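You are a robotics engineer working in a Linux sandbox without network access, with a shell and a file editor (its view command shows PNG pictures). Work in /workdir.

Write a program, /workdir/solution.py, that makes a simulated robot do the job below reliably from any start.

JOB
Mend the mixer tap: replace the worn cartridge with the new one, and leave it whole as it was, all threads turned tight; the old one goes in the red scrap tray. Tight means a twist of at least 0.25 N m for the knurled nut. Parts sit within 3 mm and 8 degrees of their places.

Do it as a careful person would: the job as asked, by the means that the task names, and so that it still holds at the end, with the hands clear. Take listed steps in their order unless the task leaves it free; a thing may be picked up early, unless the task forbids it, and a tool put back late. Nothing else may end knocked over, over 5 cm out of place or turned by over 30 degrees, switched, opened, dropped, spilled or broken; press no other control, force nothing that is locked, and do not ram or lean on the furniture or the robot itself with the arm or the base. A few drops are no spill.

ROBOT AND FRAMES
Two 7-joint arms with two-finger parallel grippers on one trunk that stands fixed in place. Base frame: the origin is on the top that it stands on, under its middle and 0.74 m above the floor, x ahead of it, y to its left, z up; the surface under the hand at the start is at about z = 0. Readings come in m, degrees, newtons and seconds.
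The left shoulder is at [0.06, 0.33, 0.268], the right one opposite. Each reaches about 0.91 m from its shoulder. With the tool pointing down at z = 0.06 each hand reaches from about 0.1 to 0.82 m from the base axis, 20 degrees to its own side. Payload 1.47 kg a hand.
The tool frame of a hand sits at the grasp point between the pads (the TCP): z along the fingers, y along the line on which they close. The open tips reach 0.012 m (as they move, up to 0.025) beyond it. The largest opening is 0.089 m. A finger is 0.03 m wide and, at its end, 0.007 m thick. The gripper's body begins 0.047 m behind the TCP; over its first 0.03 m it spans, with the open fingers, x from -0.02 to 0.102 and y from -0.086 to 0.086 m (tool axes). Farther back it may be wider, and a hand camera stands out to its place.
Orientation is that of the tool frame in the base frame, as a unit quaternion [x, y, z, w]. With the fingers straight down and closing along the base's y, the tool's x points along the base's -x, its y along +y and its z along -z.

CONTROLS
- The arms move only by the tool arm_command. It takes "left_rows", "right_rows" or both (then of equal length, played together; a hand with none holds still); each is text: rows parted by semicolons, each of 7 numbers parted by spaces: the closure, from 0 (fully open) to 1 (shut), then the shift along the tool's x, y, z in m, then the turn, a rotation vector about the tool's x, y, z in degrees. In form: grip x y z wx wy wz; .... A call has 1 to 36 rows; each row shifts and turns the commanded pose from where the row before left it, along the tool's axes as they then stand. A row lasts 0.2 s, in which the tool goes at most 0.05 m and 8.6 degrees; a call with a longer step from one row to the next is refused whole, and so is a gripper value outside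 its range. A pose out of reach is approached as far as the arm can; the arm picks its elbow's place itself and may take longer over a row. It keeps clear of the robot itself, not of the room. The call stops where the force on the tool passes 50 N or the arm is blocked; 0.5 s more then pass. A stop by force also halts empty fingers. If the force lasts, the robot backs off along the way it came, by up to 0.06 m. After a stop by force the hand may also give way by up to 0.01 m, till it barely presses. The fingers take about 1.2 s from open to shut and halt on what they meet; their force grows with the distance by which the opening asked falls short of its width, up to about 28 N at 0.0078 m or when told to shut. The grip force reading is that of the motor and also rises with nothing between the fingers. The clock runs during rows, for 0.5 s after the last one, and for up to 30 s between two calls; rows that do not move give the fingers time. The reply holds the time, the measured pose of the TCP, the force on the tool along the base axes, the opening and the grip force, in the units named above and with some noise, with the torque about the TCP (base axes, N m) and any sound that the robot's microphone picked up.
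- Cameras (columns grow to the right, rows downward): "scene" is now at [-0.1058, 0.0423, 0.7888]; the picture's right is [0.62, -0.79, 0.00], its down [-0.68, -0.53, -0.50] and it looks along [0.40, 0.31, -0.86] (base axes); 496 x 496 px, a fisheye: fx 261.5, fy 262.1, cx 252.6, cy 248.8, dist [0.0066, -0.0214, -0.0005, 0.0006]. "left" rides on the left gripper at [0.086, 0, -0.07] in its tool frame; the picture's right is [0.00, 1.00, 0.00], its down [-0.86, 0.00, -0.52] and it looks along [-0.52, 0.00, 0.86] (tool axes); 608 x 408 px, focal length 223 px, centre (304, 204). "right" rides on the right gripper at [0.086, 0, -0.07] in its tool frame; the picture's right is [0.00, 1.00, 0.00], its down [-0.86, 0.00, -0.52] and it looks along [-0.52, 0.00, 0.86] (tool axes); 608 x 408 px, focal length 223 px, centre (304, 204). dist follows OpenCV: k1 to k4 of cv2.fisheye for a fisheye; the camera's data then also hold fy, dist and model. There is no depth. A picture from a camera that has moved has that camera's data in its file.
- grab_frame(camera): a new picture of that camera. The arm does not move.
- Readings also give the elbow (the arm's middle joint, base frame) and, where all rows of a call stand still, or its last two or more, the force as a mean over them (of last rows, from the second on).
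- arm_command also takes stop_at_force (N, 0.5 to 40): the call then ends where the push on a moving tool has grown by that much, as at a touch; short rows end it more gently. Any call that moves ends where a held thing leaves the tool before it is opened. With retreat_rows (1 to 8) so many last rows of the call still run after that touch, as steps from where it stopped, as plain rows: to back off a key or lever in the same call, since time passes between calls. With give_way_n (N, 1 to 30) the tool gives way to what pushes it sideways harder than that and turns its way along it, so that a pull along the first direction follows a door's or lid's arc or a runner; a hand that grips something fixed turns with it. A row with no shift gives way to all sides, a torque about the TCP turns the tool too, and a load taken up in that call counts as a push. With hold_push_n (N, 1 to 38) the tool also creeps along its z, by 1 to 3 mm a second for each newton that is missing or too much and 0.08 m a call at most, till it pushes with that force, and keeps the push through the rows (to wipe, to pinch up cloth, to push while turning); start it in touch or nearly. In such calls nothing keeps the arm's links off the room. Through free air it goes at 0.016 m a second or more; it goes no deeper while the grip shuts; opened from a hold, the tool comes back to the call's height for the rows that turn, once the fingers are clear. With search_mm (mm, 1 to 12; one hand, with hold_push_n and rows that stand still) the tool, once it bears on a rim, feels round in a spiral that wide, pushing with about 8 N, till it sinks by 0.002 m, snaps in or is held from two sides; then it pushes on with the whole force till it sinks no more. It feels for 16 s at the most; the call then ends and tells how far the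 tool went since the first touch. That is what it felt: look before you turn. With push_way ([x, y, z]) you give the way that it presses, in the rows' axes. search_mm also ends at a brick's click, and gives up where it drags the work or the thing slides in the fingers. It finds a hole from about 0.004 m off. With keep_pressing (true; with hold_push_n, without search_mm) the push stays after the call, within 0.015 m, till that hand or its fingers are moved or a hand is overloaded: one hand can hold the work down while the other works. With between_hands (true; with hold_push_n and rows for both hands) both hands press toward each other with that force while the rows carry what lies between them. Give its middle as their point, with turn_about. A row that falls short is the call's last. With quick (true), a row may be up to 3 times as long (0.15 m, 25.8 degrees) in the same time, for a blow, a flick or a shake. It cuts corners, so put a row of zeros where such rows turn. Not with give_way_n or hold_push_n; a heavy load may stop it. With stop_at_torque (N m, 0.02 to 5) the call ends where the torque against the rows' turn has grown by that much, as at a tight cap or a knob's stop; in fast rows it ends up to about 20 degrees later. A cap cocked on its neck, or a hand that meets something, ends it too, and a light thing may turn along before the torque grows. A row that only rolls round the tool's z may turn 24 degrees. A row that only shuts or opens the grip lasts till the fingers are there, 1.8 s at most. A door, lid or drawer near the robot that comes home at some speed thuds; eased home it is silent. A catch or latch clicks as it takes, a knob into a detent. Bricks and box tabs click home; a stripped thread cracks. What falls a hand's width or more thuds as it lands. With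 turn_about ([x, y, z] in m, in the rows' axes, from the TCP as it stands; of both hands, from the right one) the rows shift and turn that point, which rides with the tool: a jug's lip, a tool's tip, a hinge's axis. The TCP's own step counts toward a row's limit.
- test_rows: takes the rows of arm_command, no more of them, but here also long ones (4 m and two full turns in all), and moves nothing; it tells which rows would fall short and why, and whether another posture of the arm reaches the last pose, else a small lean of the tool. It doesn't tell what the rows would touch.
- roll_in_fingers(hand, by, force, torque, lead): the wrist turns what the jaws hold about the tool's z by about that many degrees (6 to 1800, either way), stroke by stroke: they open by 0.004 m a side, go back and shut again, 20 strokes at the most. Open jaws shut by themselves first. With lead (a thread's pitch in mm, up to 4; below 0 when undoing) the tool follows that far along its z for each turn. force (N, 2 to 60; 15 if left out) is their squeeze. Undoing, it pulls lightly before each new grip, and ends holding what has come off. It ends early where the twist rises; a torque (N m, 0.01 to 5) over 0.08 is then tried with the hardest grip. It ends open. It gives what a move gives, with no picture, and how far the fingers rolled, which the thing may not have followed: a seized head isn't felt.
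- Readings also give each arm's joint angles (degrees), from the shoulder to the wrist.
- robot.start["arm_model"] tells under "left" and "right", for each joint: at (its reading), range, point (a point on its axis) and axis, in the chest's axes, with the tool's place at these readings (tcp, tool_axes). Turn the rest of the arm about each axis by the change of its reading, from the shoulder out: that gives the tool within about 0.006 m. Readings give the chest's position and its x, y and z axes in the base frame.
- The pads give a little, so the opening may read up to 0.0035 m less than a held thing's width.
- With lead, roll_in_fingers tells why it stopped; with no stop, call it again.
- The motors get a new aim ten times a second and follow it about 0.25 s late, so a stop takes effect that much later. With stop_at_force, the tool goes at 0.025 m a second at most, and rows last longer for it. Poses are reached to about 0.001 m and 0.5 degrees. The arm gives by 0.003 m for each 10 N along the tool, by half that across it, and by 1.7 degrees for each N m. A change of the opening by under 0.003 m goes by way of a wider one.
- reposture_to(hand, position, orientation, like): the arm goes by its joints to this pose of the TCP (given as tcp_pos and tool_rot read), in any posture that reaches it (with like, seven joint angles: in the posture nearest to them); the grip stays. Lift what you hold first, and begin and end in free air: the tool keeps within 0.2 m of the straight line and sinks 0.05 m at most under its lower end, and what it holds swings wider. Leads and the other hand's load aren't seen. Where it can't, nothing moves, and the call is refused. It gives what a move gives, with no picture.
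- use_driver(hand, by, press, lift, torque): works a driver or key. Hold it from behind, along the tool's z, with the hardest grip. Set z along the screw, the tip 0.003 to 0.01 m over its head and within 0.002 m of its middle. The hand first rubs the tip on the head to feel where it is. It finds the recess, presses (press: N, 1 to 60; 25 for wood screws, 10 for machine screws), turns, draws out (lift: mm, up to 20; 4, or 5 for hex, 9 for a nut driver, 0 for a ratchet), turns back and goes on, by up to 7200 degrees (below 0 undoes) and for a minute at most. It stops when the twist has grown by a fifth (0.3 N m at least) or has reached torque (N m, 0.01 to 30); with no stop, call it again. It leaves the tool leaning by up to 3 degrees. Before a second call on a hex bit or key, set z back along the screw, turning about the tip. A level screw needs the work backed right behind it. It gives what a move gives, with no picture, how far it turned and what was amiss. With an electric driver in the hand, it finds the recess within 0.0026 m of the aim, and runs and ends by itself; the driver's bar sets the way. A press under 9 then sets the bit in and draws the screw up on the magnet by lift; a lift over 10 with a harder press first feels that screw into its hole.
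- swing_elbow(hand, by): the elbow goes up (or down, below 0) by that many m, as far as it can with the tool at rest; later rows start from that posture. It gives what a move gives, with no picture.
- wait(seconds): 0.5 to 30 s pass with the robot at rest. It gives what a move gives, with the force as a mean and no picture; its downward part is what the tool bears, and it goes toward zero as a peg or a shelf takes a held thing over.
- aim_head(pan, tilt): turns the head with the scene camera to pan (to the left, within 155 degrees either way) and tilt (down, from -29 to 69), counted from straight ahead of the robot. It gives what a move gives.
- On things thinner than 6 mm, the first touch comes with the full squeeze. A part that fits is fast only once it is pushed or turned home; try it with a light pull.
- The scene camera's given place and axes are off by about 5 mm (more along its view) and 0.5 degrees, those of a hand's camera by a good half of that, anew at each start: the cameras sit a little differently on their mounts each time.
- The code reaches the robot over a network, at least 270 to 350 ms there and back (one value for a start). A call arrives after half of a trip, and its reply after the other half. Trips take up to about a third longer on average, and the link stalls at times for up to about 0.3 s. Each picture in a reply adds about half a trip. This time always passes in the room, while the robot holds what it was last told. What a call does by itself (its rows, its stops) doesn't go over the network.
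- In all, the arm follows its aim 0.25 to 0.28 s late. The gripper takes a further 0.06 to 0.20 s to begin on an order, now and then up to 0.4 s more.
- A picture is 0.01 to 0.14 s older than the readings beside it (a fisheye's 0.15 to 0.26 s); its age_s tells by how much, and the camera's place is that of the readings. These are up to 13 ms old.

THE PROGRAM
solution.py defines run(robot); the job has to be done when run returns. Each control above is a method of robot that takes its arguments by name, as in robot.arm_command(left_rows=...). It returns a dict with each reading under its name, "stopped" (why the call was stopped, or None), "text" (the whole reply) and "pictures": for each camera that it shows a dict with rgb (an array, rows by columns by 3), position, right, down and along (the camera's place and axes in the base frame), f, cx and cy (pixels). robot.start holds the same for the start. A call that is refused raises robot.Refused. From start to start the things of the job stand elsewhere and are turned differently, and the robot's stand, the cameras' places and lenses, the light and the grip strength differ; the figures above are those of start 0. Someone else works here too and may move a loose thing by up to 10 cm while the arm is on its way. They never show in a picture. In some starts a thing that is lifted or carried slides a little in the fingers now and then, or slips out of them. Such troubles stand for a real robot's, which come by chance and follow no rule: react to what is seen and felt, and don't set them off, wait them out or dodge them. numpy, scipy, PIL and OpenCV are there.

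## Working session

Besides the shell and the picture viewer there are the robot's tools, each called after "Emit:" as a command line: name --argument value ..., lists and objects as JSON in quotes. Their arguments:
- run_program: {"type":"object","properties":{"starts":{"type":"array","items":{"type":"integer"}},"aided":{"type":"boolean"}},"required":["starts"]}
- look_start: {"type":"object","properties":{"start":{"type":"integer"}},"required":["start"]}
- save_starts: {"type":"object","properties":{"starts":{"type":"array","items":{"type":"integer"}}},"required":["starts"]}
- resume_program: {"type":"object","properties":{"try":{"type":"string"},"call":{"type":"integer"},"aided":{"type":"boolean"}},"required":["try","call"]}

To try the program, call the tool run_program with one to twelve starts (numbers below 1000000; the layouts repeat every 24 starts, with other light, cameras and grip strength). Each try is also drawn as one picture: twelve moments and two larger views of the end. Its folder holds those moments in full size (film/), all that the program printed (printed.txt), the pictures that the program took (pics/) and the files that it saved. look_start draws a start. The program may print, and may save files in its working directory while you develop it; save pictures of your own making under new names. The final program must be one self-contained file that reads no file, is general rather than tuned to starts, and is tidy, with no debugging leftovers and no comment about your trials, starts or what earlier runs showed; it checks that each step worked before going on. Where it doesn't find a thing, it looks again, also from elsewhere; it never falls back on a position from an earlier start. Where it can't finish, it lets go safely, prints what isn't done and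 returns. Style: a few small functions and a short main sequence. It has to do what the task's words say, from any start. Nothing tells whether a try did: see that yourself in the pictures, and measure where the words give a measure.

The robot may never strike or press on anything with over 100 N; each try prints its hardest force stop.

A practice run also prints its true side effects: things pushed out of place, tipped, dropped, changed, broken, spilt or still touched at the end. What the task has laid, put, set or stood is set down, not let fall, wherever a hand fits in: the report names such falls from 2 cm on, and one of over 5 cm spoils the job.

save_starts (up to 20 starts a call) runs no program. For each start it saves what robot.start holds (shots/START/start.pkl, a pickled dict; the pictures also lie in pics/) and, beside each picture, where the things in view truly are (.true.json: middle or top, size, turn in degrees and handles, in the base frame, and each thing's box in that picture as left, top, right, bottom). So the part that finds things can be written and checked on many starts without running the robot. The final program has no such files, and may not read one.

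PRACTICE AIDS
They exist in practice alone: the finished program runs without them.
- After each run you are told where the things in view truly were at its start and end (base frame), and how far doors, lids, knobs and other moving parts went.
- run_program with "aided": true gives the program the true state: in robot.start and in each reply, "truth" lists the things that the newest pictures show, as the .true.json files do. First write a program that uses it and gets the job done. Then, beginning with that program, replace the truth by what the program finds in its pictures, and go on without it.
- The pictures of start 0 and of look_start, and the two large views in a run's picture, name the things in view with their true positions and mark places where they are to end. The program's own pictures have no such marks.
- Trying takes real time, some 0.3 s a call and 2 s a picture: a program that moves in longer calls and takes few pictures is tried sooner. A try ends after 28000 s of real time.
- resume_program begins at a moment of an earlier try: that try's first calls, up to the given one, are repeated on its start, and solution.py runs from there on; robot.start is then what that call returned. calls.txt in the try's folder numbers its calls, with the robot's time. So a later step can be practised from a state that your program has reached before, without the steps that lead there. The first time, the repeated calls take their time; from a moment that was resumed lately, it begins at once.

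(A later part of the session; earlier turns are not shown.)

```bash
cd /workdir; cat src/e_job.py
```

```text
# ---------------------------------------------------------------- handling

def best_grip(part, place):
    """The height of the pinch, the turns of the hand from the part, and the pitch, that suit the way the part lies."""
    if place.upright:
        return part.grip - PADS, range(0, 360, 180 if part is HANDLE else 15), 0
    if place.axis[2] < -0.5:
        return (0.017, (90, 270), PRONE) if part is HANDLE else (0.012, range(0, 360, 15), PRONE)
    if part is HANDLE:
        return 0.025, (0, 180), 0
    return place.shape.pieces[0][1][:, 2].mean(), (0, -15, 15, 180, 165, 195), 0 if part is WORN else PRONE


def grasps(cell, arm, part, place):
    """The (drawback, position, axes) of the ways to take the part."""
    height, turns, best_pitch = best_grip(part, place)
    pinch = place.p + height * UP
    for turn, pitch in product(turns, [0] if on_tap(place) else [0, PRONE]):
        r = arm.aim(pinch + PADS * UP, place.yaw + turn, pitch)
        p = pinch - PADS * r[:, 2]
        tips = p + np.array([*product((-0.015, 0.015), (-0.035, 0.035), [TIPS])]) @ r.T
        drawback = 0.2 * ((pitch != best_pitch) + abs(r[2, 1]) + abs(place.axis @ r[:, 1]))
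        if part in (NEW, HANDLE) and place.upright:
            drawback += strain(cell.fitter.turn(cell.tap.p, cell.tap.yaw + turn))
        if part is not WORN and place.axis @ r[:, 0] < -0.7:
            drawback += 0.3
        yield drawback, p + max(0, place.p[2] + 0.001 - tips[:, 2].min()) * UP, r


def approach(cell, arm, part):
    """Bring the open fingers over the part, look at it once more, and give the pose in which to take it."""
    for doubt in 0.9, 0.7, 0.5:
        place = cell.places[part]
        p, r = cell.hover(arm, grasps(cell, arm, part, place), part)
        if on_tap(place):
            return p, r
        view = cell.look(arm.side)
        same, other = view.refine(view.match(place, 25)), best(view.fit(shape, place.p, 0.015) for shape in part.shapes)
        if max(same.score, other.score) < 0.6 * SURE:
            break
        cell.places[part] = same if same.score > doubt * other.score else other
        if cell.places[part] is same:
            turned = spin(UP, same.yaw - place.yaw)
            return same.p + turned @ (p - place.p), turned @ r
    raise Failed(f"the {part.name} is not where it was")


def hold_on(arm, part, place, exact):
    """Check the grip, and tell how the part sits in it and how the hand has to tilt to set it down."""
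    x, y, z = arm.rot.T @ place.axis
    misfit = abs(arm.read("width") - part.width)
    ready = exact and place.upright and z < -0.999 and misfit < 0.003
    if not ready and (part in (NUT, DOME) if on_tap(place) else misfit > ASKEW):
        raise Failed(f"the fingers did not get the {part.name}")
    if place.upright or part is WORN or x < -0.7:
        tilt = (0 if ready else round(np.degrees(np.arcsin(arm.rot[2, 0]))), 0)
    else:
        tilt = (0, -BANKED * np.sign(y)) if abs(y) > 0.7 else (RAISED, 0)
    return Hold(part, place.yaw - arm.heading, tilt, part.grip - PADS if place.upright else 0.022, ready)


def pick(cell, arm, part):
    """Take the part from where it was last found, and lift it clear."""
    arm.fingers(part.width + 0.035)
    p, r = approach(cell, arm, part)
    place = cell.places[part]
    arm.settle(p - STANDOFF * r[:, 2], r)
    short = arm.feel(p, 5) * np.linalg.norm(arm.pos - p)
    if short > 0.025:
        raise Failed(f"the fingers met something beside the {part.name}")
    arm.settle(p if short < 0.003 else arm.pos + 0.002 * UP, r)
    arm.fingers(0)
    arm.hold = hold_on(arm, part, place, short < 0.003)
    cell.tried.clear()
    if part is NUT and on_tap(place):
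        unscrew(cell, arm)
    del cell.places[part]
    lift = max(0.03, on_tap(place) * (part.entry + 0.008 - place.p[2]))
    arm.move(arm.pos + lift * UP - 0.1 * at(r[:, 2], 0), arm.rot, 0.01, slack=0.05)
    if arm.hold.ready and arm.read("width") < part.width - 0.005:
        arm.feel(p, 3)
        release(cell, arm, place.p)
        raise Failed(f"the {part.name} slid in the fingers and was put back")


def release(cell, arm, p):
    """Let go of the part, which stands at p, and draw back."""
    hold, arm.hold = arm.hold, None
    if hold:
        cell.places[hold.part] = Place(p, arm.heading + hold.yaw, hold.part.shapes[0])
    arm.fingers(arm.read("width") + 0.016)
    if arm.rot[2, 2] > -0.99:
        arm.play([[0, 0, -0.01, 0, 0, 0]] * 4)
    arm.rise(HOVER)


def set_down(cell, arm, spots):
    """Stand the held part on the handiest of the spots."""
    hold, options = arm.hold, []
    for (rank, spot), turn in product(enumerate(spots), range(-135, 136, 15)):
        pinch = spot + hold.drop * UP
        r = arm.aim(pinch + PADS * UP, arm.outward(spot) + turn, *hold.tilt)
        options.append((0.02 * rank + 0.2 * abs(r[2, 1]), pinch - PADS * r[:, 2], r))
    p, r = cell.hover(arm, options, hold.part)
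    if not arm.feel(p - 0.04 * UP, 3) or arm.pos[2] > p[2] + 0.02 + 0.005 * len(cell.tried):
        raise Failed(f"the {hold.part.name} does not come to stand")
    cell.tried.clear()
    release(cell, arm, at(p + PADS * r[:, 2], 0))


def lay_aside(cell, arm, next_arm):
    """Stand the held part on free table near the tap, off the edge and in reach of the arm that will take it."""
    room, size = cell.room(), max(apart(corners, 0).max() for _, corners in arm.hold.part.shapes[0].pieces)
    merit = (2 + 6 * np.minimum(room[0], size + 0.045) + 1.5 * np.minimum(room[0], 0.13) + 4 * np.minimum(room[4], 0.12)
             + 1.5 * np.minimum(room[-1], 0.22) + 2 * np.minimum(cell.inset, 0.25)
             - apart(GRID, cell.tap.p) - 8 * cell.awkward(GRID, arm, next_arm))
    set_down(cell, arm, peaks(merit, 0.08, 8))


def rake(cell, arm, part):
    """Draw a part that lies too near to something toward free table, with the tips of the shut fingers."""
    place, room = cell.places[part], cell.room(ignore=part)
    top = place.p + max(corners[:, 2].max() for _, corners in place.shape.pieces[:2]) * UP
    merit = room[0] + room[4] - 2 * cell.awkward(GRID, arm) - 9 * (apart(GRID, top) > 0.08)
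    options = []
    for heading, pitch in product(range(0, 360, 15), (PRONE, 0, RAISED)):
        r = arm.aim(top + TIPS * UP, heading, pitch)
        options.append((0.2 * abs(r[2, 1]), top - r @ (-0.012 * np.sign(pitch), 0, TIPS), r))
    arm.fingers(0)
    p, _ = cell.hover(arm, options, part, SHUT_HAND)
    if arm.feel(p + 0.02 * UP, 3) or arm.feel(p - 0.02 * UP, 3):
        rows = arm.rows(arm.pos + highest(merit) - place.p, arm.rot, 0.004)
        arm.play(rows, hold_push_n=4, push_way=(-arm.rot[2]).tolist(), stop_at_force=15)
    arm.rise(HOVER)


def make_room(cell, arm, part):
    """Rake a low part that the hand has failed to get at, and find it again."""
    place = cell.places[part]
    tall = on_tap(place) or place.upright and part in (NEW, WORN)
    if len(cell.tried) > 1 and not tall and lookup(cell.room(ignore=part)[0], place.p) < 0.07:
        with suppress(Failed):
            rake(cell, arm, part)
        free_hands(cell)
        cell.find(part)


def take(cell, part, wanted):
    """Get the part upright into the wanted hand, by way of the table where that hand cannot take it so."""
    for _ in range(6):
        place = cell.places[part] if on_tap(cell.places[part]) else cell.find(part)
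        arm = cell.arm_for(place.p, wanted)
        make_room(cell, arm, part)
        pick(cell, arm, part)
        if arm is wanted and (arm.hold.ready or part is WORN):
            return
        lay_aside(cell, arm, wanted)
    raise Failed(f"the {part.name} cannot be taken upright")


def regrip(cell, arm, turn):
    """Take the nut afresh, with the wrist at that turn and the fingertips clear of the tap's shoulder."""
    p, hold = at(cell.tap.p, NUT.seat + NUT.grip + 0.003), arm.hold
    arm.hold, cell.places[NUT] = None, Place(at(p, NUT.seat), shape=NUT.shapes[0])
    arm.fingers(NUT.width + 0.012)
    arm.roll(arm.turn(p, arm.heading) - turn)
    arm.settle(p, arm.aim(p, arm.outward(p) + turn))
    arm.fingers(0)
    if abs(arm.read("width") - NUT.width) > 0.004:
        raise Slipped(NUT, p)
    arm.hold = hold


def unscrew(cell, arm):
    """Turn the nut till it follows a light pull."""
    for _ in range(12):
        z = arm.pos[2]
        arm.nudge(forward=-0.003)
        if arm.pos[2] > z + 0.002:
            return
        regrip(cell, arm, -STROKE / 2)
        arm.roll(-STROKE, 20, 2 * PITCH)
    raise Failed("the nut does not come off")


def screw_on(cell, arm):
    """Run the nut down till it bears, then tighten it in small steps."""
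    for _ in range(12):
        regrip(cell, arm, STROKE / 2)
        if arm.roll(STROKE, 8, 2 * PITCH, stop_at_torque=0.12):
            twists = [0]
            while len(twists) < 12 and twists[-1] < 1.6 * TIGHT:
                arm.nudge(roll=1.2)
                twists.append(arm.read("ft_torque")[2])
            if max(twists) > 1.25 * TIGHT:
                return
    raise Failed("the nut does not get tight")


def insert(cell, arm):
    """Lower the held part onto the tap, feeling round, and turning it to and fro if it is keyed."""
    part, keyed = arm.hold.part, arm.hold.part in (NEW, HANDLE)
    goal = at(cell.tap.p, part.seat + part.grip + (3 * PITCH if part is NUT else 0))
    r = arm.aim(goal, cell.tap.yaw - arm.hold.yaw if keyed else arm.outward(goal))
    above = at(goal, part.entry + part.grip + 0.012)
    cell.travel(arm, above, r)
    arm.settle(above, r)

    def sunk():
        arm.feel(at(arm.pos, goal[2] - 0.003), 5)
        return arm.pos[2] < goal[2] + 0.0015

    for sway in 0, 0, 8, 20, 35:
        if sunk():
            return
        arm.nudge(hold_push_n=8, search_mm=4)
        for angle in (sway, -2 * sway, sway) if keyed and sway else ():
            if sunk():
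                return
            arm.roll(angle, 2, hold_push_n=5, stop_at_torque=0.15)
    if not engaged(cell, arm):
        raise Failed(f"the {part.name} does not go on")


def engaged(cell, arm):
    """Whether the held part is so far down on the tap that it will stay there."""
    part = arm.hold.part
    return apart(arm.pos, cell.tap.p) < 0.01 and arm.pos[2] - part.grip < part.seat + 0.011


def press_home(cell, part):
    """Press on the part with the fingertips; note and give how far over its seat it sits, if it is on the tap."""
    arm, place = cell.fitter, cell.places[part]
    home = at(cell.tap.p, part.seat + part.top + TIPS)
    r = arm.aim(home, min(place.yaw - 90, place.yaw + 90, key=lambda heading: abs(arm.turn(home, heading))))
    above = home + (part.entry - part.seat + 0.008) * UP
    arm.fingers(part.gap)
    cell.travel(arm, above, r)
    arm.settle(above, r)
    arm.feel(home - 0.007 * UP, 10)
    proud = arm.pos[2] - home[2]
    arm.rise(HOVER)
    cocked = min(0.01, proud / 2) if part in (NUT, DOME) else 0
    cell.places[part] = replace(place, p=at(home, part.seat + proud - cocked) if proud > -0.003 else at(place.p, 0))
    return proud


# ---------------------------------------------------------------- the job

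def inspect(cell, part):
    """Find the tap, and make sure that the spare part is there before anything is taken off."""
    cell.survey()
    cell.measure_tap()
    cell.find(part)


def remove(cell, part):
    """Take the part off the tap, lay it aside and see that it is there."""
    if on_tap(cell.places[part]):
        take(cell, part, cell.fitter)
        lay_aside(cell, cell.fitter, cell.fitter)
    cell.find(part)


def scrap(cell, part):
    """Set the part down in the tray and see that it is there."""
    arm = cell.arm_for(cell.find(TRAY).p, cell.fitter)
    take(cell, part, arm)
    set_down(cell, arm, [cell.find(TRAY, arm).p + 0.004 * UP])
    tray = cell.find(TRAY)
    if (np.abs((cell.find(part).p - tray.p) @ spin(UP, tray.yaw))[:2] > (0.055, 0.04)).any():
        raise Failed(f"the {part.name} is not in the tray")


def fit(cell, part):
    """Put the part on the tap and feel that it sits on its seat."""
    arm = cell.fitter
    take(cell, part, arm)
    insert(cell, arm)
    if part is NUT:
        screw_on(cell, arm)
    release(cell, arm, at(cell.tap.p, part.seat))
    if abs(press_home(cell, part)) > 0.002:
        raise Failed(f"the {part.name} does not sit on its seat")


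def leave(cell, _):
    """Take both arms well clear."""
    for arm in cell.arms:
        arm.park()


def free_hands(cell):
    """Leave what a hand holds on the tap or the table, and draw the hands back."""
    for arm in cell.arms:
        if arm.hold and not engaged(cell, arm):
            arm.move(at(arm.pos, max(HOVER, arm.pos[2])), arm.rot, 0.015, slack=np.inf)
            lay_aside(cell, arm, arm)
        elif arm.pos[2] < HOVER - 0.005:
            release(cell, arm, at(arm.pos, arm.pos[2] - arm.hold.part.grip) if arm.hold else None)


def attempt(cell, step, part):
    """Do a step, beginning again from where things then are if it goes wrong; tell whether it got done."""
    for again in range(12):
        try:
            free_hands(cell)
            if again and part in cell.places and not cell.places[part].score:
                press_home(cell, part)
            step(cell, part)
            return True
        except (Failed, Slipped) as failure:
            print(f"{step.__name__} {part.name}: {failure}")
            if isinstance(failure, Slipped):
                cell.places[failure.part] = failure.place
    return False


def run(robot):
    cell = Cell(robot)
    steps = [(inspect, NEW), (remove, HANDLE), (remove, DOME), (remove, NUT), (scrap, WORN),
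             (fit, NEW), (fit, NUT), (fit, DOME), (fit, HANDLE)]
    while steps and attempt(cell, *steps[0]):
        steps.pop(0)
    attempt(cell, leave, TAP)
    undone = ", ".join(f"{step.__name__} {part.name}" for step, part in steps)
    print(f"Not done: {undone}." if steps else "The tap is mended.")
```

```bash
cd /workdir; cat src/a_head.py src/b_arm.py
```

```text
"""Replace the cartridge of a mixer tap and put the tap together again.

The things are found by drawing their shapes into the pictures and matching edges and colours. The arm nearest to the
tap (the fitter) takes it apart and fits it; the other one helps where the fitter cannot reach. Lengths are in metres
and angles in degrees; p is a position, and r holds the axes of a hand as columns, both in the base frame.
"""
from contextlib import suppress
from dataclasses import dataclass, replace
from itertools import product

import cv2
import numpy as np
from scipy.optimize import least_squares
from scipy.spatial.transform import Rotation

UP = np.array([0.0, 0.0, 1.0])
HOVER, HIGH = 0.23, 0.35    # tool heights that clear the tap, and the leaflet too
OPENING = 0.089             # of the fingers
PADS, TIPS = 0.018, 0.024   # how far beyond the TCP the fingers pinch, and where they end
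PRONE, RAISED = -30, 60     # the hand's pitch for taking a fallen part, and for standing it up
BANKED = 55                 # its tilt to the side for standing up a part that it holds by top and foot
PITCH = 0.0015              # of the nut's thread
STROKE = 240                # degrees that the wrist turns the nut with one grip
TIGHT = 0.25                # N m
ASKEW = 0.018               # by how much the width of a held part can differ from its own
STANDOFF = 0.045            # from where the hand feels its way to a part or the table
CELL = 0.006                # the step of the table's map
LEVELS = np.arange(0, 0.2, 0.015)
GRID = np.stack(np.meshgrid(np.arange(-0.5, 1.1, CELL), np.arange(-1, 1, CELL), 0.0, indexing="ij"), -1)[:, :, 0]


class Failed(Exception):
    """A step did not work."""


def unit(angle):
    """The level direction with that bearing."""
    return np.array([np.cos(np.radians(angle)), np.sin(np.radians(angle)), 0.0])


def bearing(v):
    return np.degrees(np.arctan2(v[1], v[0]))


def wrap(angle):
    return (angle + 180) % 360 - 180


def spin(axis, angle):
    """The matrix of a turn about the axis."""
    return Rotation.from_rotvec(np.multiply(axis, angle), degrees=True).as_matrix()


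def at(p, z):
    """The point over p at that height."""
    return np.array([p[0], p[1], z])


def apart(p, q):
    """Horizontal distance."""
    return np.linalg.norm((np.asarray(p) - q)[..., :2], axis=-1)


def cells(points):
    """The rows and columns of the map under the points."""
    return np.int32(np.clip(np.round((points - GRID[0, 0])[..., :2] / CELL), 0, np.subtract(GRID.shape[:2], 1)))


def lookup(values, points):
    """What a map holds under the points."""
    return values[tuple(np.moveaxis(cells(points), -1, 0))]


def distances(free):
    """For each cell, the distance to the nearest one that is not free."""
    return cv2.distanceTransform(np.uint8(free), cv2.DIST_L2, 5) * CELL


def highest(values):
    """The point of the map with the highest value."""
    return GRID.reshape(-1, 3)[values.argmax()]


def peaks(values, spacing, count):
    """The points of the map with the highest values above zero, spaced apart."""
    found, values = [], values.copy()
    while len(found) < count and values.max() > 0:
        found.append(highest(values))
        values[apart(GRID, found[-1]) < spacing] = 0
    return found



# ---------------------------------------------------------------- moving

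@dataclass
class Hold:
    """How a part sits in the fingers."""
    part: Part
    yaw: float      # its turn from the hand's heading
    tilt: tuple     # the hand's pitch and bank for setting it down
    drop: float     # from the pads down to its foot
    ready: bool     # whether it stands upright along the tool's axis


class Slipped(Exception):
    """The held part has left the fingers at about p."""

    def __init__(self, part, p, yaw=0.0):
        super().__init__(f"the {part.name} slipped from the fingers")
        self.part, self.place = part, Place(at(p, 0), yaw, part.shapes[0])


class Arm:
    """One arm. The hand's heading is the bearing of its camera side, and a pitch raises that side."""

    def __init__(self, robot, side):
        model = robot.start["arm_model"][side]
        self.robot, self.side, self.reply = robot, side, robot.start
        self.shoulder = np.add(model["point"][0], robot.start["chest position"])
        self.mirror = np.sign(model["axis"][0][2])
        self.grip, self.hold, self.parked = 0.0, None, False
        self.home = at(self.shoulder + 0.4 * unit(self.outward(self.pos)), HIGH)

    def read(self, name):
        return self.reply[f"{self.side}_{name}"]

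    @property
    def pos(self):
        return np.array(self.read("tcp_pos"))

    @property
    def rot(self):
        return Rotation.from_quat(self.read("tool_rot")).as_matrix()

    @property
    def heading(self):
        return bearing(self.rot[:, 1]) + 90

    def outward(self, p):
        """The bearing of p from the shoulder."""
        return bearing(p - self.shoulder)

    def turn(self, p, heading):
        """The wrist's roll from the middle of its range."""
        return wrap(heading - self.outward(p))

    def wrist(self, p, fingers):
        """The wrist's reach and height from the shoulder, with the TCP at p and the fingers pointing that way."""
        out = unit(self.outward(p))
        across = out - fingers * (out @ fingers)
        wrist = p - self.shoulder - 0.247 * fingers - 0.076 * across / np.linalg.norm(across)
        return wrist @ out, wrist[2]

    def overreach(self, p, fingers):
        """How far that pose would take the wrist out of its range."""
        reach, height = self.wrist(p, fingers)
        span = np.hypot(reach, height)
        return max(0, 0.085 - reach, 0.145 - span, span - 0.63, 0.13 - self.shoulder[2] - height)

    def lean(self, p):
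        """The least lean of the fingers away from the shoulder with which the hand gets to p."""
        side = unit(self.outward(p) - 90)
        return next((a for a in sorted(range(-40, 50), key=abs) if not self.overreach(p, spin(side, a) @ -UP)), 60)

    def aim(self, p, heading, pitch=0, bank=0):
        """The hand's axes at p: so tilted, or else as nearly straight down as the arm allows."""
        if pitch or bank:
            tilt = pitch * unit(heading - 90) + bank * unit(heading)
        else:
            tilt = self.lean(p) * unit(self.outward(p) - 90)
        return spin(tilt, 1) @ spin(UP, heading) @ np.diag([1.0, -1.0, -1.0])

    def rows(self, p, r, step, turn=8.0):
        """Rows straight to the pose, the last steps ever shorter."""
        shift, twist = self.rot.T @ (p - self.pos), Rotation.from_matrix(self.rot.T @ r).as_rotvec(degrees=True)
        n = int(max(np.linalg.norm(shift) / step, np.linalg.norm(twist) / turn)) + 1
        marks = np.append(np.arange(n), [n - 0.4, n - 0.1, n]) / n
        return [[*(shift @ spin(twist, a) * (b - a)), *(twist * (b - a))] for a, b in zip(marks, marks[1:])]

    def text(self, rows):
        return {f"{self.side}_rows": "; ".join(" ".join(f"{v:.5f}" for v in (self.grip, *row)) for row in rows)}

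    def call(self, control, **arguments):
        """Use a control and check that the held part is still there; tell why the call stopped, if it did."""
        start = self.pos
        try:
            self.reply = getattr(self.robot, control)(**arguments)
        except self.robot.Refused as refusal:
            raise Failed(f"the {self.side} arm refuses: {refusal}") from None
        if self.hold and self.read("width") < self.hold.part.width - ASKEW:
            hold, self.hold = self.hold, None
            raise Slipped(hold.part, (start + self.pos) / 2, self.heading + hold.yaw)
        return self.reply["stopped"]

    def play(self, rows, **options):
        """Play rows; tell why they stopped, if they did."""
        for k in range(0, len(rows), 36):
            if self.call("arm_command", **self.text(rows[k:k + 36]), **options):
                break
        return self.reply["stopped"]

    def nudge(self, forward=0.0, roll=0.0, **options):
        """Make one small step along and about the tool's axis, and come to rest."""
        return self.play([[0, 0, forward, 0, 0, roll]] + [[0] * 6] * 2, **options)

    def fingers(self, gap):
        self.grip = float(np.clip(1 - gap / OPENING, 0, 1))
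        self.play([[0] * 6])

    def roll(self, angle, step=24.0, lead=0.0, **options):
        """Turn about the tool's axis, clockwise from above, advancing by lead a turn."""
        n = int(abs(angle) / (step + 1e-6)) + 1
        return self.play([[0, 0, lead * angle / 360 / n, 0, 0, angle / n]] * n, **options)

    def check_reach(self, p, r):
        if f"{self.side} hand would fall short" in self.robot.test_rows(**self.text(self.rows(p, r, 4, 180))):
            raise Failed(f"the {self.side} hand would fall short")

    def move(self, p, r, step=0.035, slack=0.015):
        """Go straight to a pose; among the things, unless going up, slowly and ready to stop."""
        if p[2] < min(HOVER - 0.03, self.pos[2] + 0.02):
            stopped = self.play(self.rows(p, r, step, 3), stop_at_force=12)
        else:
            stopped = self.play(self.rows(p, r, step))
        if stopped or np.linalg.norm(self.pos - p) > slack:
            raise Failed(f"the {self.side} hand did not get through: {stopped or 'out of reach'}")

    def settle(self, p, r):
        """Go to a pose close by, exactly."""
        for _ in range(2):
            if np.linalg.norm(self.pos - p) > 0.0008 or np.linalg.norm(self.rot - r) > 0.02:
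                self.move(p, r, 0.02)

    def feel(self, p, force):
        """Go slowly toward p; tell whether the hand touched something on the way."""
        return bool(self.play(self.rows(p, self.rot, 0.003), stop_at_force=force))

    def rise(self, z):
        """Go straight up; a tilted hand straightens only above the things."""
        if self.pos[2] < HOVER - 0.05 and self.rot[2, 2] > -0.95:
            self.move(at(self.pos, HOVER - 0.03), self.rot, slack=np.inf)
        if self.pos[2] < z - 0.01:
            self.move(at(self.pos, z), self.aim(at(self.pos, z), self.heading), slack=0.05)

    def repose(self, p, r, joints):
        """Go to a pose by the joints, in the posture nearest to these; where the robot finds no way, ask it again."""
        pose = {"position": p.tolist(), "orientation": Rotation.from_matrix(r).as_quat().tolist()}
        for _ in range(3):
            with suppress(Failed):
                stopped = self.call("reposture_to", hand=self.side, like=[float(j) for j in joints], **pose)
                break
        else:
            stopped = "no way found"
        if stopped:
            raise Failed(f"the {self.side} arm did not get through: {stopped}")

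    def swing(self, p, heading):
        """Go by the joints to p, with the elbow up in the arm's own plane."""
        upper, fore, r = 0.2977, 0.3512, self.aim(p, heading)
        reach, height = self.wrist(p, r[:, 2])
        d = np.clip(np.hypot(reach, height), 0.1, 0.64)
        lift = np.degrees(np.arctan2(reach, height) - np.arccos((upper**2 + d**2 - fore**2) / (2 * upper * d))) - 10
        bend = 203 - np.degrees(np.arccos((upper**2 + fore**2 - d**2) / (2 * upper * fore)))
        self.repose(p, r, [self.mirror * self.outward(p), lift, 0, bend, 0,
                           180 - lift - bend - self.lean(p), -self.mirror * self.turn(p, heading)])

    def park(self, parked=True):
        """Stand upright, out of the way of the other arm and the head camera, or come down, where the arm began."""
        if parked != self.parked:
            out = self.outward(self.home)
            self.rise(HIGH)
            self.swing(self.home, out)
            if parked:
                p = self.shoulder + 0.12 * unit(out) + 0.86 * UP
                self.repose(p, self.aim(p, out, 175), [self.mirror * out, -9, 0, 49, 0, -35, 0])
            self.parked = parked

    def arc(self, p):
        """The points that the hand passes as it swings to p."""
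        ends = [(self.outward(q), apart(q, self.shoulder)) for q in (self.pos, p)]
        return np.array([self.shoulder + reach * unit(angle) for angle, reach in np.linspace(*ends, 30)])
```

```bash
cd /workdir; cat src/d_cell.py; cat dev/exp5.py; cat dev/hook.py; cat lg.sh
```

```text
# ---------------------------------------------------------------- finding things, and room among them

# Points of a hand in its tool frame: all over it, and round what one open finger hides from the camera.
BODY = [*product(np.linspace(-0.02, 0.1, 7), np.linspace(-0.08, 0.08, 9), [-0.047]), (0.115, 0, -0.07),
        *product((-0.05, 0, 0.05), (-0.05, 0, 0.05), (-0.1, -0.15, -0.2, -0.25))]
OPEN_HAND = np.array([*product((-0.015, 0.015), (-0.042, 0.042), (TIPS, 0.008, -0.008)),
                      *product((-0.015, 0.015), (-0.07, -0.045, 0.045, 0.07), [-0.028]), *BODY])
SHUT_HAND = np.array([*product((-0.015, 0.015), (-0.01, 0.01), (TIPS, 0.008, -0.008)),
                      *product((-0.015, 0.015), (-0.04, 0, 0.04), [-0.028]), *BODY])
FINGER = np.array([*product((-0.016, 0.016), (0.044, 0.052), [0.014]),
                   *product((-0.02, 0.02), (0.035, 0.086), [-0.047])])


def on_tap(place):
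    return place.p[2] > 0.05


def strain(turn):
    """The drawback of a roll of the wrist near the end of its range."""
    return 0.01 * (turn / 140)**4 + (abs(turn) > 166)


def crowding(room, points, margin):
    """How badly the points come nearer to the things than the margin."""
    levels = np.maximum(0, np.searchsorted(LEVELS, points[:, 2]) - 1)
    return np.sum(np.maximum(0, 1 - room[(levels, *cells(points).T)] / margin)**3)


class Cell:
    """The robot and what it knows: where it has seen the bare table, and where the things are."""

    def __init__(self, robot):
        self.robot, self.arms = robot, [Arm(robot, side) for side in ("left", "right")]
        self.mounts = {camera: np.zeros(6) for camera in ("left", "right", "scene")}
        self.table = apart(GRID, 0) < 0.3           # maps: the table's top,
        self.bare = np.zeros(GRID.shape[:2], bool)  # where it was seen free,
        self.inset = None                           # and the distance from its edge
        self.places, self.hints, self.fitter = {}, {}, None
        self.tried, self.spots = [], []             # the poses and viewpoints that have not led to success

    @property
    def tap(self):
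        return self.places[TAP]

    def look(self, camera):
        """Take a picture, and note where it shows the bare table."""
        picture = self.robot.grab_frame(camera=camera)["pictures"][camera]
        view = View(picture, GRID[self.table][::7], self.mounts[camera])
        self.bare |= (view.sample(view.colours["table"], GRID) > 0.7) & (apart(GRID, view.eye) < 1.5 * view.eye[2])
        return view

    def room(self, ignore=None, area=True):
        """For each level and cell, the distance to the nearest thing. What is unknown in the area counts as tall."""
        known, filled = np.zeros(GRID.shape[:2], np.uint8), np.zeros((len(LEVELS), *GRID.shape[:2]), np.uint8)
        for part, place in self.places.items():
            for corners in (place.put(corners) for _, corners in place.shape.pieces):
                outline = cv2.fillConvexPoly(0 * known, cv2.convexHull(cells(corners)[:, ::-1].copy()), 1)
                known |= outline
                if part is not ignore:
                    filled[(LEVELS > corners[:, 2].min() - 0.02) & (LEVELS < corners[:, 2].max() + 0.003)] |= outline
        unknown = np.uint8(area & ~(self.bare & self.table) & (cv2.dilate(known, np.ones((11, 11))) == 0))
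        filled |= cv2.morphologyEx(unknown, cv2.MORPH_OPEN, np.ones((4, 4)))
        return np.array([distances(level == 0) for level in filled])

    def awkward(self, points, *arms):
        """How far the points lie outside the region where these arms work at ease, a helper's elbow over the table."""
        cost = 0
        for arm in self.arms:
            reach = apart(points, arm.shoulder)
            cost += np.maximum(0, (0.22 if set(arms) == {arm} else 0.28) - reach)
            if arm in arms:
                cost += np.maximum(0, reach - 0.6) + np.maximum(0, arm.shoulder[0] - 0.1 - points[..., 0])
            if arm in arms and arm is not self.fitter:
                elbow = arm.shoulder - (points - arm.shoulder) * np.maximum(0, 0.42 / (reach[..., None] + 1e-6) - 1)
                cost += 5 * np.maximum(0, min(0.14, lookup(self.inset, arm.shoulder)) - lookup(self.inset, elbow))
        return cost

    def nearest(self, p):
        return min(self.arms, key=lambda arm: apart(p, arm.shoulder))

    def arm_for(self, p, wanted=None):
        """The arm that works best at p; the wanted one, if it works well enough."""
        return min(self.arms, key=lambda a: apart(p, a.shoulder) + 10 * self.awkward(p, a) - 0.5 * (a is wanted))

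    def heights(self, arm, p):
        """How high a swing to p begins and ends: high past anything tall, and with a part no higher than needed."""
        room = np.array([lookup(level, arm.arc(p)) for level in self.room(area=self.table)])
        tall = room[-1]
        if tall.min() <= min(0.12, tall[0] - 0.02, tall[-1] - 0.02):
            return HIGH, HIGH
        if not (arm.hold and arm.hold.ready):
            return HOVER, HOVER
        needed = np.max(LEVELS[:, None] * (room < 0.1), 0, initial=0.05) + 0.04 + arm.hold.part.grip
        needed[tall < 0.15] = HOVER
        clear = (ends for ends in product(np.linspace(0.11, HOVER, 13), repeat=2)
                 if (np.linspace(*ends, len(needed)) >= needed).all())
        return min(clear, key=sum, default=(HOVER, HOVER))

    def travel(self, arm, p, r):
        """Park the other arm; move this hand up, across and down to a pose."""
        for each in sorted(self.arms, key=lambda each: each is arm):
            each.park(each is not arm)
        heading = bearing(r[:, 1]) + 90
        if apart(arm.pos, p) > 0.015 or np.linalg.norm(arm.rot - r) > 0.3:
            begin, end = self.heights(arm, p)
            arm.rise(begin)
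            arm.swing(at(p, max(p[2], end)), heading)
            if np.linalg.norm(arm.rot - r) > 0.3:
                arm.move(at(p, max(p[2], HOVER)), r, slack=0.06)
        if np.linalg.norm(arm.pos - p) > 0.002 or np.linalg.norm(arm.rot - r) > 0.03:
            arm.check_reach(p, r)
            arm.move(p, r)

    def hover(self, arm, options, part, hand=OPEN_HAND):
        """Of some (drawback, p, r), choose the pose with the most room that has not failed yet; stop short of it."""
        room = self.room(ignore=part)

        def cost(option):
            drawback, p, r = option
            wrist = p - 0.25 * r[:, 2] - 0.06 * UP
            forearm = np.linspace(wrist, wrist - 0.12 * unit(arm.outward(wrist)), 3)
            return (drawback + strain(arm.turn(p, bearing(r[:, 1]) + 90))
                    + 0.08 * crowding(room, p + hand @ r.T, 0.035)
                    + 0.5 * (wrist[2] < 0.17) * crowding(room, forearm, 0.2)
                    + sum(5 * arm.overreach(p - back * r[:, 2], r[:, 2]) for back in (0, STANDOFF))
                    + sum(0.4 for q, s in self.tried if apart(p, q) < 0.02 and np.linalg.norm(r - s) < 0.6))

        for _, p, r in sorted(options, key=cost)[:4]:
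            with suppress(Failed):
                self.tried.append((p, r))
                self.travel(arm, p + STANDOFF * (UP if arm.hold else -r[:, 2]), r)
                arm.check_reach(p, r)
                return p, r
        raise Failed(f"the {arm.side} hand cannot get down there")

    def map_table(self, views):
        """Take the rectangle round the largest bare patch for the table, less the robot's own feet."""
        self.bare &= np.any([view.sample(view.off_hue - 0.12, GRID) < 0 for view in views], 0)
        sure = cv2.morphologyEx(np.uint8(self.bare), cv2.MORPH_OPEN, np.ones((9, 9)))
        outlines, _ = cv2.findContours(sure, cv2.RETR_EXTERNAL, cv2.CHAIN_APPROX_NONE)
        if not outlines:
            raise Failed("the table is not to be seen")
        corners = cv2.boxPoints(cv2.minAreaRect(max(outlines, key=cv2.contourArea)))
        self.table = cv2.fillConvexPoly(0 * sure, np.int32(corners), 1) > 0
        self.inset = distances(self.table) - distances(~self.table)
        for foot in np.zeros(3), *(arm.shoulder for arm in self.arms):
            self.table &= apart(GRID, foot) > 0.06

    def survey(self):
        """Look round with the head camera, and note where the tap and the tray are, or may be hidden."""
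        for arm in self.arms:
            arm.park()
        views = []
        for pan in 0, -60, 60:
            self.robot.aim_head(pan=pan, tilt=69)
            views.append(self.look("scene"))
        self.map_table(views)
        hidden = peaks(distances(self.table & ~self.bare) - 0.03, 0.25, 6)
        hidden.sort(key=lambda p: self.awkward(p, self.arm_for(p)))
        for part in TAP, TRAY:
            found = sorted((view.search(part.shapes, self.table) for view in views), key=lambda place: -place.score)
            self.hints[part] = [place.p for place in found if place.score] + hidden
            if found[0].score > SURE:
                self.places[part] = found[0]
        if self.hints[TAP]:
            self.fitter = self.nearest(self.hints[TAP][0])

    def peek(self, arm, target):
        """Take a picture from as nearly over the target as the hand gets at ease, from a spot not yet used."""
        cost = apart(GRID, target) + 20 * np.maximum(0, 0.145 - self.room()[-1]) + 4 * self.awkward(GRID, arm)
        spot = at(highest(-cost - sum(apart(GRID, spot) < 0.06 for spot in self.spots)), HOVER)
        self.spots.append(spot)
        turns = arm.turn(spot, bearing(target - spot) + np.array([-105, 105])) * (apart(target, spot) > 0.04)
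        if not arm.hold and arm.grip:
            arm.fingers(OPENING)
        self.travel(arm, spot, arm.aim(spot, arm.outward(spot) + min(turns, key=abs)))
        view = self.look(arm.side)
        for side in -1, 1:
            view.blank(arm.pos + FINGER * (1, side, 1) @ arm.rot.T)
        return view

    def sight(self, part, arm, target):
        """The best match of a thing around the target, with the other things that are seen there painted over."""
        view = self.peek(arm, target)
        for other in [other for other in self.places if other not in (part, TRAY)]:
            place = self.places[other]
            if other is not TAP and not on_tap(place):
                place = view.fit(place.shape, place.p, 0.04)
                if place.score <= other.sure:
                    continue
            for colour, corners in place.shape.pieces:
                if colour != "wood" or part is WORN:
                    view.blank(place.put(corners))
        if part not in (TAP, TRAY):
            view.include("table", view.colours["red" if part is WORN else "wood"])
        near = (apart(GRID, arm.pos) < 0.35) | (apart(GRID, target) < 0.15)
        return view.search(part.shapes, self.table & (self.inset > 0.02) & near, [target])

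    def find(self, part, holder=None):
        """Look for a thing where it was or seemed to be, then ever farther around. A new place has to be seen twice."""
        known = [at(self.places[part].p, 0)] if part in self.places else []
        targets = known + self.hints.get(part, [])
        seen = targets[:1]
        targets += sorted(peaks(self.room()[0] - 0.06, 0.18, 24), key=lambda p: apart(p, seen[0] if seen else 0))
        for target in targets[:10 if known else 20]:
            arm = holder or self.arm_for(known[0] if known else target, self.fitter)
            with suppress(Failed):
                for _ in range(2):
                    place = self.sight(part, arm, target)
                    if place.score < part.sure:
                        break
                    self.places[part] = place
                    if any(apart(p, place.p) < 0.02 for p in seen):
                        self.spots = []
                        return place
                    target = place.p
                    seen.append(target)
        raise Failed(f"the {part.name} is nowhere to be seen")

    def sight_dots(self, arm, rough):
        """Look at the tap's dots from several sides; give each sighting's view, point on the tap, and pixel."""
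        seen = []
        for y in -0.06, -0.03, -0.1:
            for turn, z in (120, HOVER), (40, HIGH), (-40, HOVER), (-120, HIGH):
                p = rough.put(np.array([0, y, z]))
                self.travel(arm, p, arm.aim(p, arm.outward(p) + turn))
                view = self.look(arm.side)
                block = view.refine(view.match(rough, 15))
                for colour, centre in DOTS.items():
                    shape = Shape(piece(colour, (circle(0.008), BLOCK_TOP)), 1, "wood")
                    dot = view.fit(shape, block.put(centre), 0.008)
                    if dot.score > 2 * SURE:
                        seen.append((view, centre + BLOCK_TOP * UP, view.project(dot.p + BLOCK_TOP * UP)))
            if len(seen) >= 7:
                break
        return seen

    def measure_tap(self):
        """Fix the tap's place, and the mount of the fitter's camera with it."""
        rough = self.find(TAP)
        self.fitter = self.nearest(rough.p)
        seen = self.sight_dots(self.fitter, rough)

        def misfit(x):
            tap = Place(at(x[:2], 0), x[2])
            for view, _, _ in seen:
                view.remount(x[3:])
            return np.concatenate([view.project(tap.put(point)) - pixel for view, point, pixel in seen] + [40 * x[3:]])

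        guess = [*rough.p[:2], rough.yaw, *np.zeros(6)]
        result = least_squares(misfit, guess, loss="soft_l1", f_scale=0.3, x_scale="jac")
        if len(seen) < 5 or np.median(np.abs(result.fun)) > 0.5:
            raise Failed("the tap cannot be measured")
        self.mounts[self.fitter.side] = result.x[3:]
        self.places[TAP] = replace(rough, p=at(result.x[:2], 0), yaw=result.x[2])
        self.hints[NEW] = [self.tap.p]
        for part in WORN, NUT, DOME, HANDLE:
            self.places[part] = Place(at(self.tap.p, part.seat), self.tap.yaw, part.shapes[0])

# ======== experiment: lay parts in cramped places, then fetch them
def where(part):
    t = true_place(part)[1]; return np.array(t['centre']), t['tilt']
_make_room = make_room
def make_room(cell, arm, part):
    a = where(part); n = NLOOK[0]
    _make_room(cell, arm, part)
    if NLOOK[0] > n:
        b = where(part); SUMMARY.append('rake %.2f t%d' % (apart(a[0], b[0]), b[1])); log('RAKED', a, b)
traced(None, 'rake', None, lambda c, arm, part: log('RAKE', part.name))
def print(*a):
    log('PRINT', *a); SUMMARY.append('x')
def fetch(cell, part): take(cell, part, cell.fitter)
def _run(robot):
    rng = np.random.default_rng(int(robot.start['pictures']['scene']['rgb'].sum()))
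    cell = Cell(robot)
    for step in (inspect, NEW), (remove, HANDLE), (remove, DOME), (remove, NUT): attempt(cell, *step)
    arm = cell.fitter
    for trial in range(6):
        part = [NUT, DOME, HANDLE, NUT, DOME, NEW][trial]
        if not attempt(cell, fetch, part) or CLOCK[0] > 1900: break
        angle = cell.tap.yaw + rng.choice([-1, 1]) * rng.uniform(25, 150 if trial > 2 else 60)
        p = at(cell.tap.p + rng.uniform(0.06, 0.085) * unit(angle), HOVER)
        try:
            cell.travel(arm, p, arm.aim(p, arm.outward(p) + np.clip(arm.turn(p, angle), -150, 150)))
            arm.feel(at(p, 0.03), 3)
        except (Failed, Slipped): pass
        arm.hold = None; arm.fingers(arm.read('width') + 0.006); arm.rise(HOVER); cell.look(arm.side, 'laid')
        cell.places[part] = Place(at(p, 0), 0, part.shapes[0], 0.3)
        c, tilt = where(part); q = (c - cell.tap.p) @ spin(UP, cell.tap.yaw)
        SUMMARY.append('|%d %s %.2f %.2f %.2f t%d' % (CLOCK[0], part.name.split()[-1][:4], *q, tilt))
        if trial % 2 == rng.integers(2): cell.tried += [(np.zeros(3), np.eye(3))] * 2
        if not attempt(cell, fetch, part): SUMMARY.append('LOST')
    attempt(cell, leave, TAP)
    SUMMARY[:] = [' '.join(SUMMARY[1:])]


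# ======== development logging only
import builtins, os, pickle, sys, time, traceback
np.set_printoptions(suppress=True, linewidth=220, precision=4)
SUMMARY, SEEN, LAST, NLOOK, CLOCK = [], {}, {}, [0], [0]
TNAME = {'handle': 'tap handle', 'scrap tray': 'scrap'}
def log(*a):
    with open('log.txt', 'a') as f: builtins.print('%6.1f' % CLOCK[0], *a, file=f)
def print(*a):
    log('PRINT', *a); SUMMARY.append('%d:' % CLOCK[0] + ' '.join(map(str, a))[:110])
    if sum('nowhere' in s for s in SUMMARY) >= 2 or len(SUMMARY) > 9: raise KeyboardInterrupt
def true_place(part):
    t = SEEN.get(TNAME.get(part.name, part.name))
    if part is TAP: return TRUE_TAP[0], None
    if not t: return None, None
    if part is TRAY: return Place(at(t['top'], 0), t['yaw']), t
    return Place(at(np.array(t['centre']) - (0.0315 * unit(t['yaw']) if part is HANDLE else 0), t['foot_top_z'][0]), t['yaw']), t
TRUE_TAP = [None]
def versus(part, place):
    q, t = true_place(part)
    if q is None: return 'score %.2f at %s (no truth)' % (place.score, place.p)
    fresh = t is None or t in LAST.get('truth', [])
    return 'score %.2f shape %s at %s err %s yaw %.1f%s%s' % (place.score, part.shapes.index(place.shape) if place.shape in part.shapes else None, place.p,
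        np.round((place.p - q.p)[:2] * 1e3, 1), wrap(place.yaw - q.yaw), ' tilt %s' % t['tilt'] if t and t.get('tilt') else '', '' if fresh else ' STALE')
class Proxy:
    def __init__(s, robot): s.robot = robot; s.start = robot.start; s.Refused = robot.Refused
    def __getattr__(s, name):
        def f(**k):
            try: r = getattr(s.robot, name)(**k)
            except s.robot.Refused as e: log('REFUSED', name, e, str(k)[:200]); SUMMARY.append('%d REFUSED' % CLOCK[0]); raise
            CLOCK[0] = r.get('t', CLOCK[0])
            if name == 'grab_frame':
                LAST.clear(); LAST.update(r)
                for t in r.get('truth', []): SEEN[t['name']] = t
            elif name == 'test_rows':
                if any('fall short' in x for x in r): log('  test_rows short', [str(v)[:150] for x, v in r.items() if 'fall short' in x])
            elif name != 'aim_head':
                side = k.get('hand') or ('left' if 'left_rows' in k else 'right'); g = lambda n: r.get(side + '_' + n)
                heard = [l for l in r['text'].split('\n') if l.startswith(('heard', 'the ' + side))]
                R = Rotation.from_quat(g('tool_rot')).as_matrix()
                log('  ', sys._getframe(2).f_back.f_code.co_name if name == 'arm_command' else name, side[0], g('tcp_pos'), 'h %.1f lean %.1f' % (bearing(R[:, 1]) + 90, np.degrees(np.arccos(min(1, -R[2, 2])))),
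                    'F', g('mean force') or g('contact_force'), 'T', g('ft_torque'), 'w', g('width'), 'J', np.int32(g('joint angles')), *heard, (r['stopped'] or '')[:75])
                if 'crack' in r['text']: SUMMARY.append('CRACK')
                if 'leant' in r['text']: SUMMARY.append('%d LEANT' % CLOCK[0])
            return r
        return f
_look = Cell.look
def look(self, camera, tag=None):
    view = _look(self, camera); NLOOK[0] += 1; tag = tag or sys._getframe(1).f_code.co_name
    arm = [a for a in self.arms if a.side == camera] or self.arms
    os.makedirs('data', exist_ok=True)
    pickle.dump(dict(P=view.picture, truth=LAST.get('truth', []), seen=dict(SEEN), tag=tag, side=arm[0].side, pos=arm[0].pos, rot=arm[0].rot, width=arm[0].read('width'),
                     mount=self.mounts[camera], part=CURRENT[0] and CURRENT[0].name), open('data/%03d_%s.pkl' % (NLOOK[0], tag), 'wb'))
    log('LOOK', NLOOK[0], tag)
    for part, place in self.places.items():
        q, t = true_place(part)
        if part is not TAP and t in LAST.get('truth', []) and not t.get('tilt', 0) > 20 and apart(q.p, place.p) > 0.02: log('MOVED', part.name, place.p, q.p)
    return view
Cell.look = look
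CURRENT = [None]
def traced(owner, name, after=None, before=None):
    f = getattr(owner, name) if owner else globals()[name]
    def g(*a, **k):
        if before: before(*a, **k)
        r = f(*a, **k)
        if after: after(r, *a, **k)
        return r
    g.__name__ = name
    setattr(owner, name, g) if owner else globals().__setitem__(name, g)
def setcur(c, part, *a): CURRENT[0] = part
DEPTH = [0]
def b_search(*a): DEPTH[0] = 1
def a_search(r, v, shapes, *a):
    DEPTH[0] = 0; part = [p for p in (TAP, TRAY, HANDLE, DOME, NUT, NEW, WORN) if p.shapes is shapes][0]; log('SEARCH', part.name, versus(part, r))
def a_fit(r, v, shape, *a):
    if not DEPTH[0]: log('FIT', versus(CURRENT[0], r) if shape in CURRENT[0].shapes and shape.ground != 'wood' else 'other %.2f' % r.score)
traced(View, 'search', a_search, b_search); traced(View, 'fit', a_fit)
traced(Cell, 'find', None, setcur)
def a_tap(r, c):
    log('TAP', versus(TAP, c.tap), 'fitter', c.fitter.side, 'mount', np.round(c.mounts[c.fitter.side] * 1e3, 1))
    if TRUE_TAP[0]: SUMMARY.append('tap err %s %.1f' % (np.round((c.tap.p - TRUE_TAP[0].p)[:2] * 1e3, 1), wrap(c.tap.yaw - TRUE_TAP[0].yaw)))
traced(Cell, 'measure_tap', a_tap)
def b_unused(c):
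    pass
def in_hand(c, arm, *a):
    if 'truth' not in c.robot.start: return
    CURRENT[0] = arm.hold.part; bare = c.bare.copy(); look(c, arm.side, 'held'); c.bare = bare
    q, t = true_place(arm.hold.part)
    if t: log('HELD', arm.hold.part.name, 'in tool', np.round(arm.rot.T @ (q.p - arm.pos) * 1e3, 1), 'centre', np.round(arm.rot.T @ (t['centre'] - arm.pos) * 1e3, 1), 'yaw err %.1f' % wrap(arm.heading + arm.hold.yaw - q.yaw), 'tilt', t['tilt'], 'tilt', arm.hold.tilt)
traced(None, 'set_down', None, in_hand); traced(None, 'insert', None, in_hand)
traced(None, 'pick', None, lambda c, arm, part: (setcur(c, part), log('PICK', part.name, arm.side)))
def a_press(r, c, part):
    log('PRESS', part.name, 'proud %.1f' % (r * 1e3))
    if 'truth' in c.robot.start: look(c, c.fitter.side, 'pressed'); log('TRUE', true_place(part)[1])
traced(None, 'press_home', a_press)
def a_step(r, c, step, part):
    log('STEP', step.__name__, part.name, r)
    room = c.room(); cv2.imwrite('room.png', np.uint8(np.clip(np.dstack([room[0], room[5], room[-1]]) * 2500 + 40 * c.table[..., None], 0, 255)))
traced(None, 'attempt', a_step)
_run = run
def run(robot):
    for t in robot.start.get('truth', []): SEEN[t['name']] = t
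    class Lazy:
        def __getitem__(s, k): return Place(at(SEEN['trim dome']['centre'], 0), SEEN['tap handle']['yaw']) if s.v is None and 'trim dome' in SEEN and 'tap handle' in SEEN else s.v
        v = None
    global TRUE_TAP
    TRUE_TAP = Lazy()
    traced(Cell, 'measure_tap', lambda r, c: setattr(TRUE_TAP, 'v', TRUE_TAP[0]))
    t0 = time.process_time()
    try: _run(Proxy(robot))
    except KeyboardInterrupt: SUMMARY.append('ABORT')
    except Exception: log(traceback.format_exc()); SUMMARY.append(traceback.format_exc()[-400:])
    builtins.print(SUMMARY, 'cpu %d t %d' % (time.process_time() - t0, CLOCK[0]))
#!/bin/bash
# lg.sh run start t0 t1 [width]
awk -v a=$3 -v b=$4 '$1>=a && $1<=b' /workdir/runs/$1_start$2/log.txt | grep -vE "LOOK|FIT other|MOVED" | sed -e 's/ T \[[^]]*\]//' -e 's/  */ /g' -e 's/the force on the tool changed by as much as/touch/' -e 's/, /,/g' | cut -c1-${5:-190}
```

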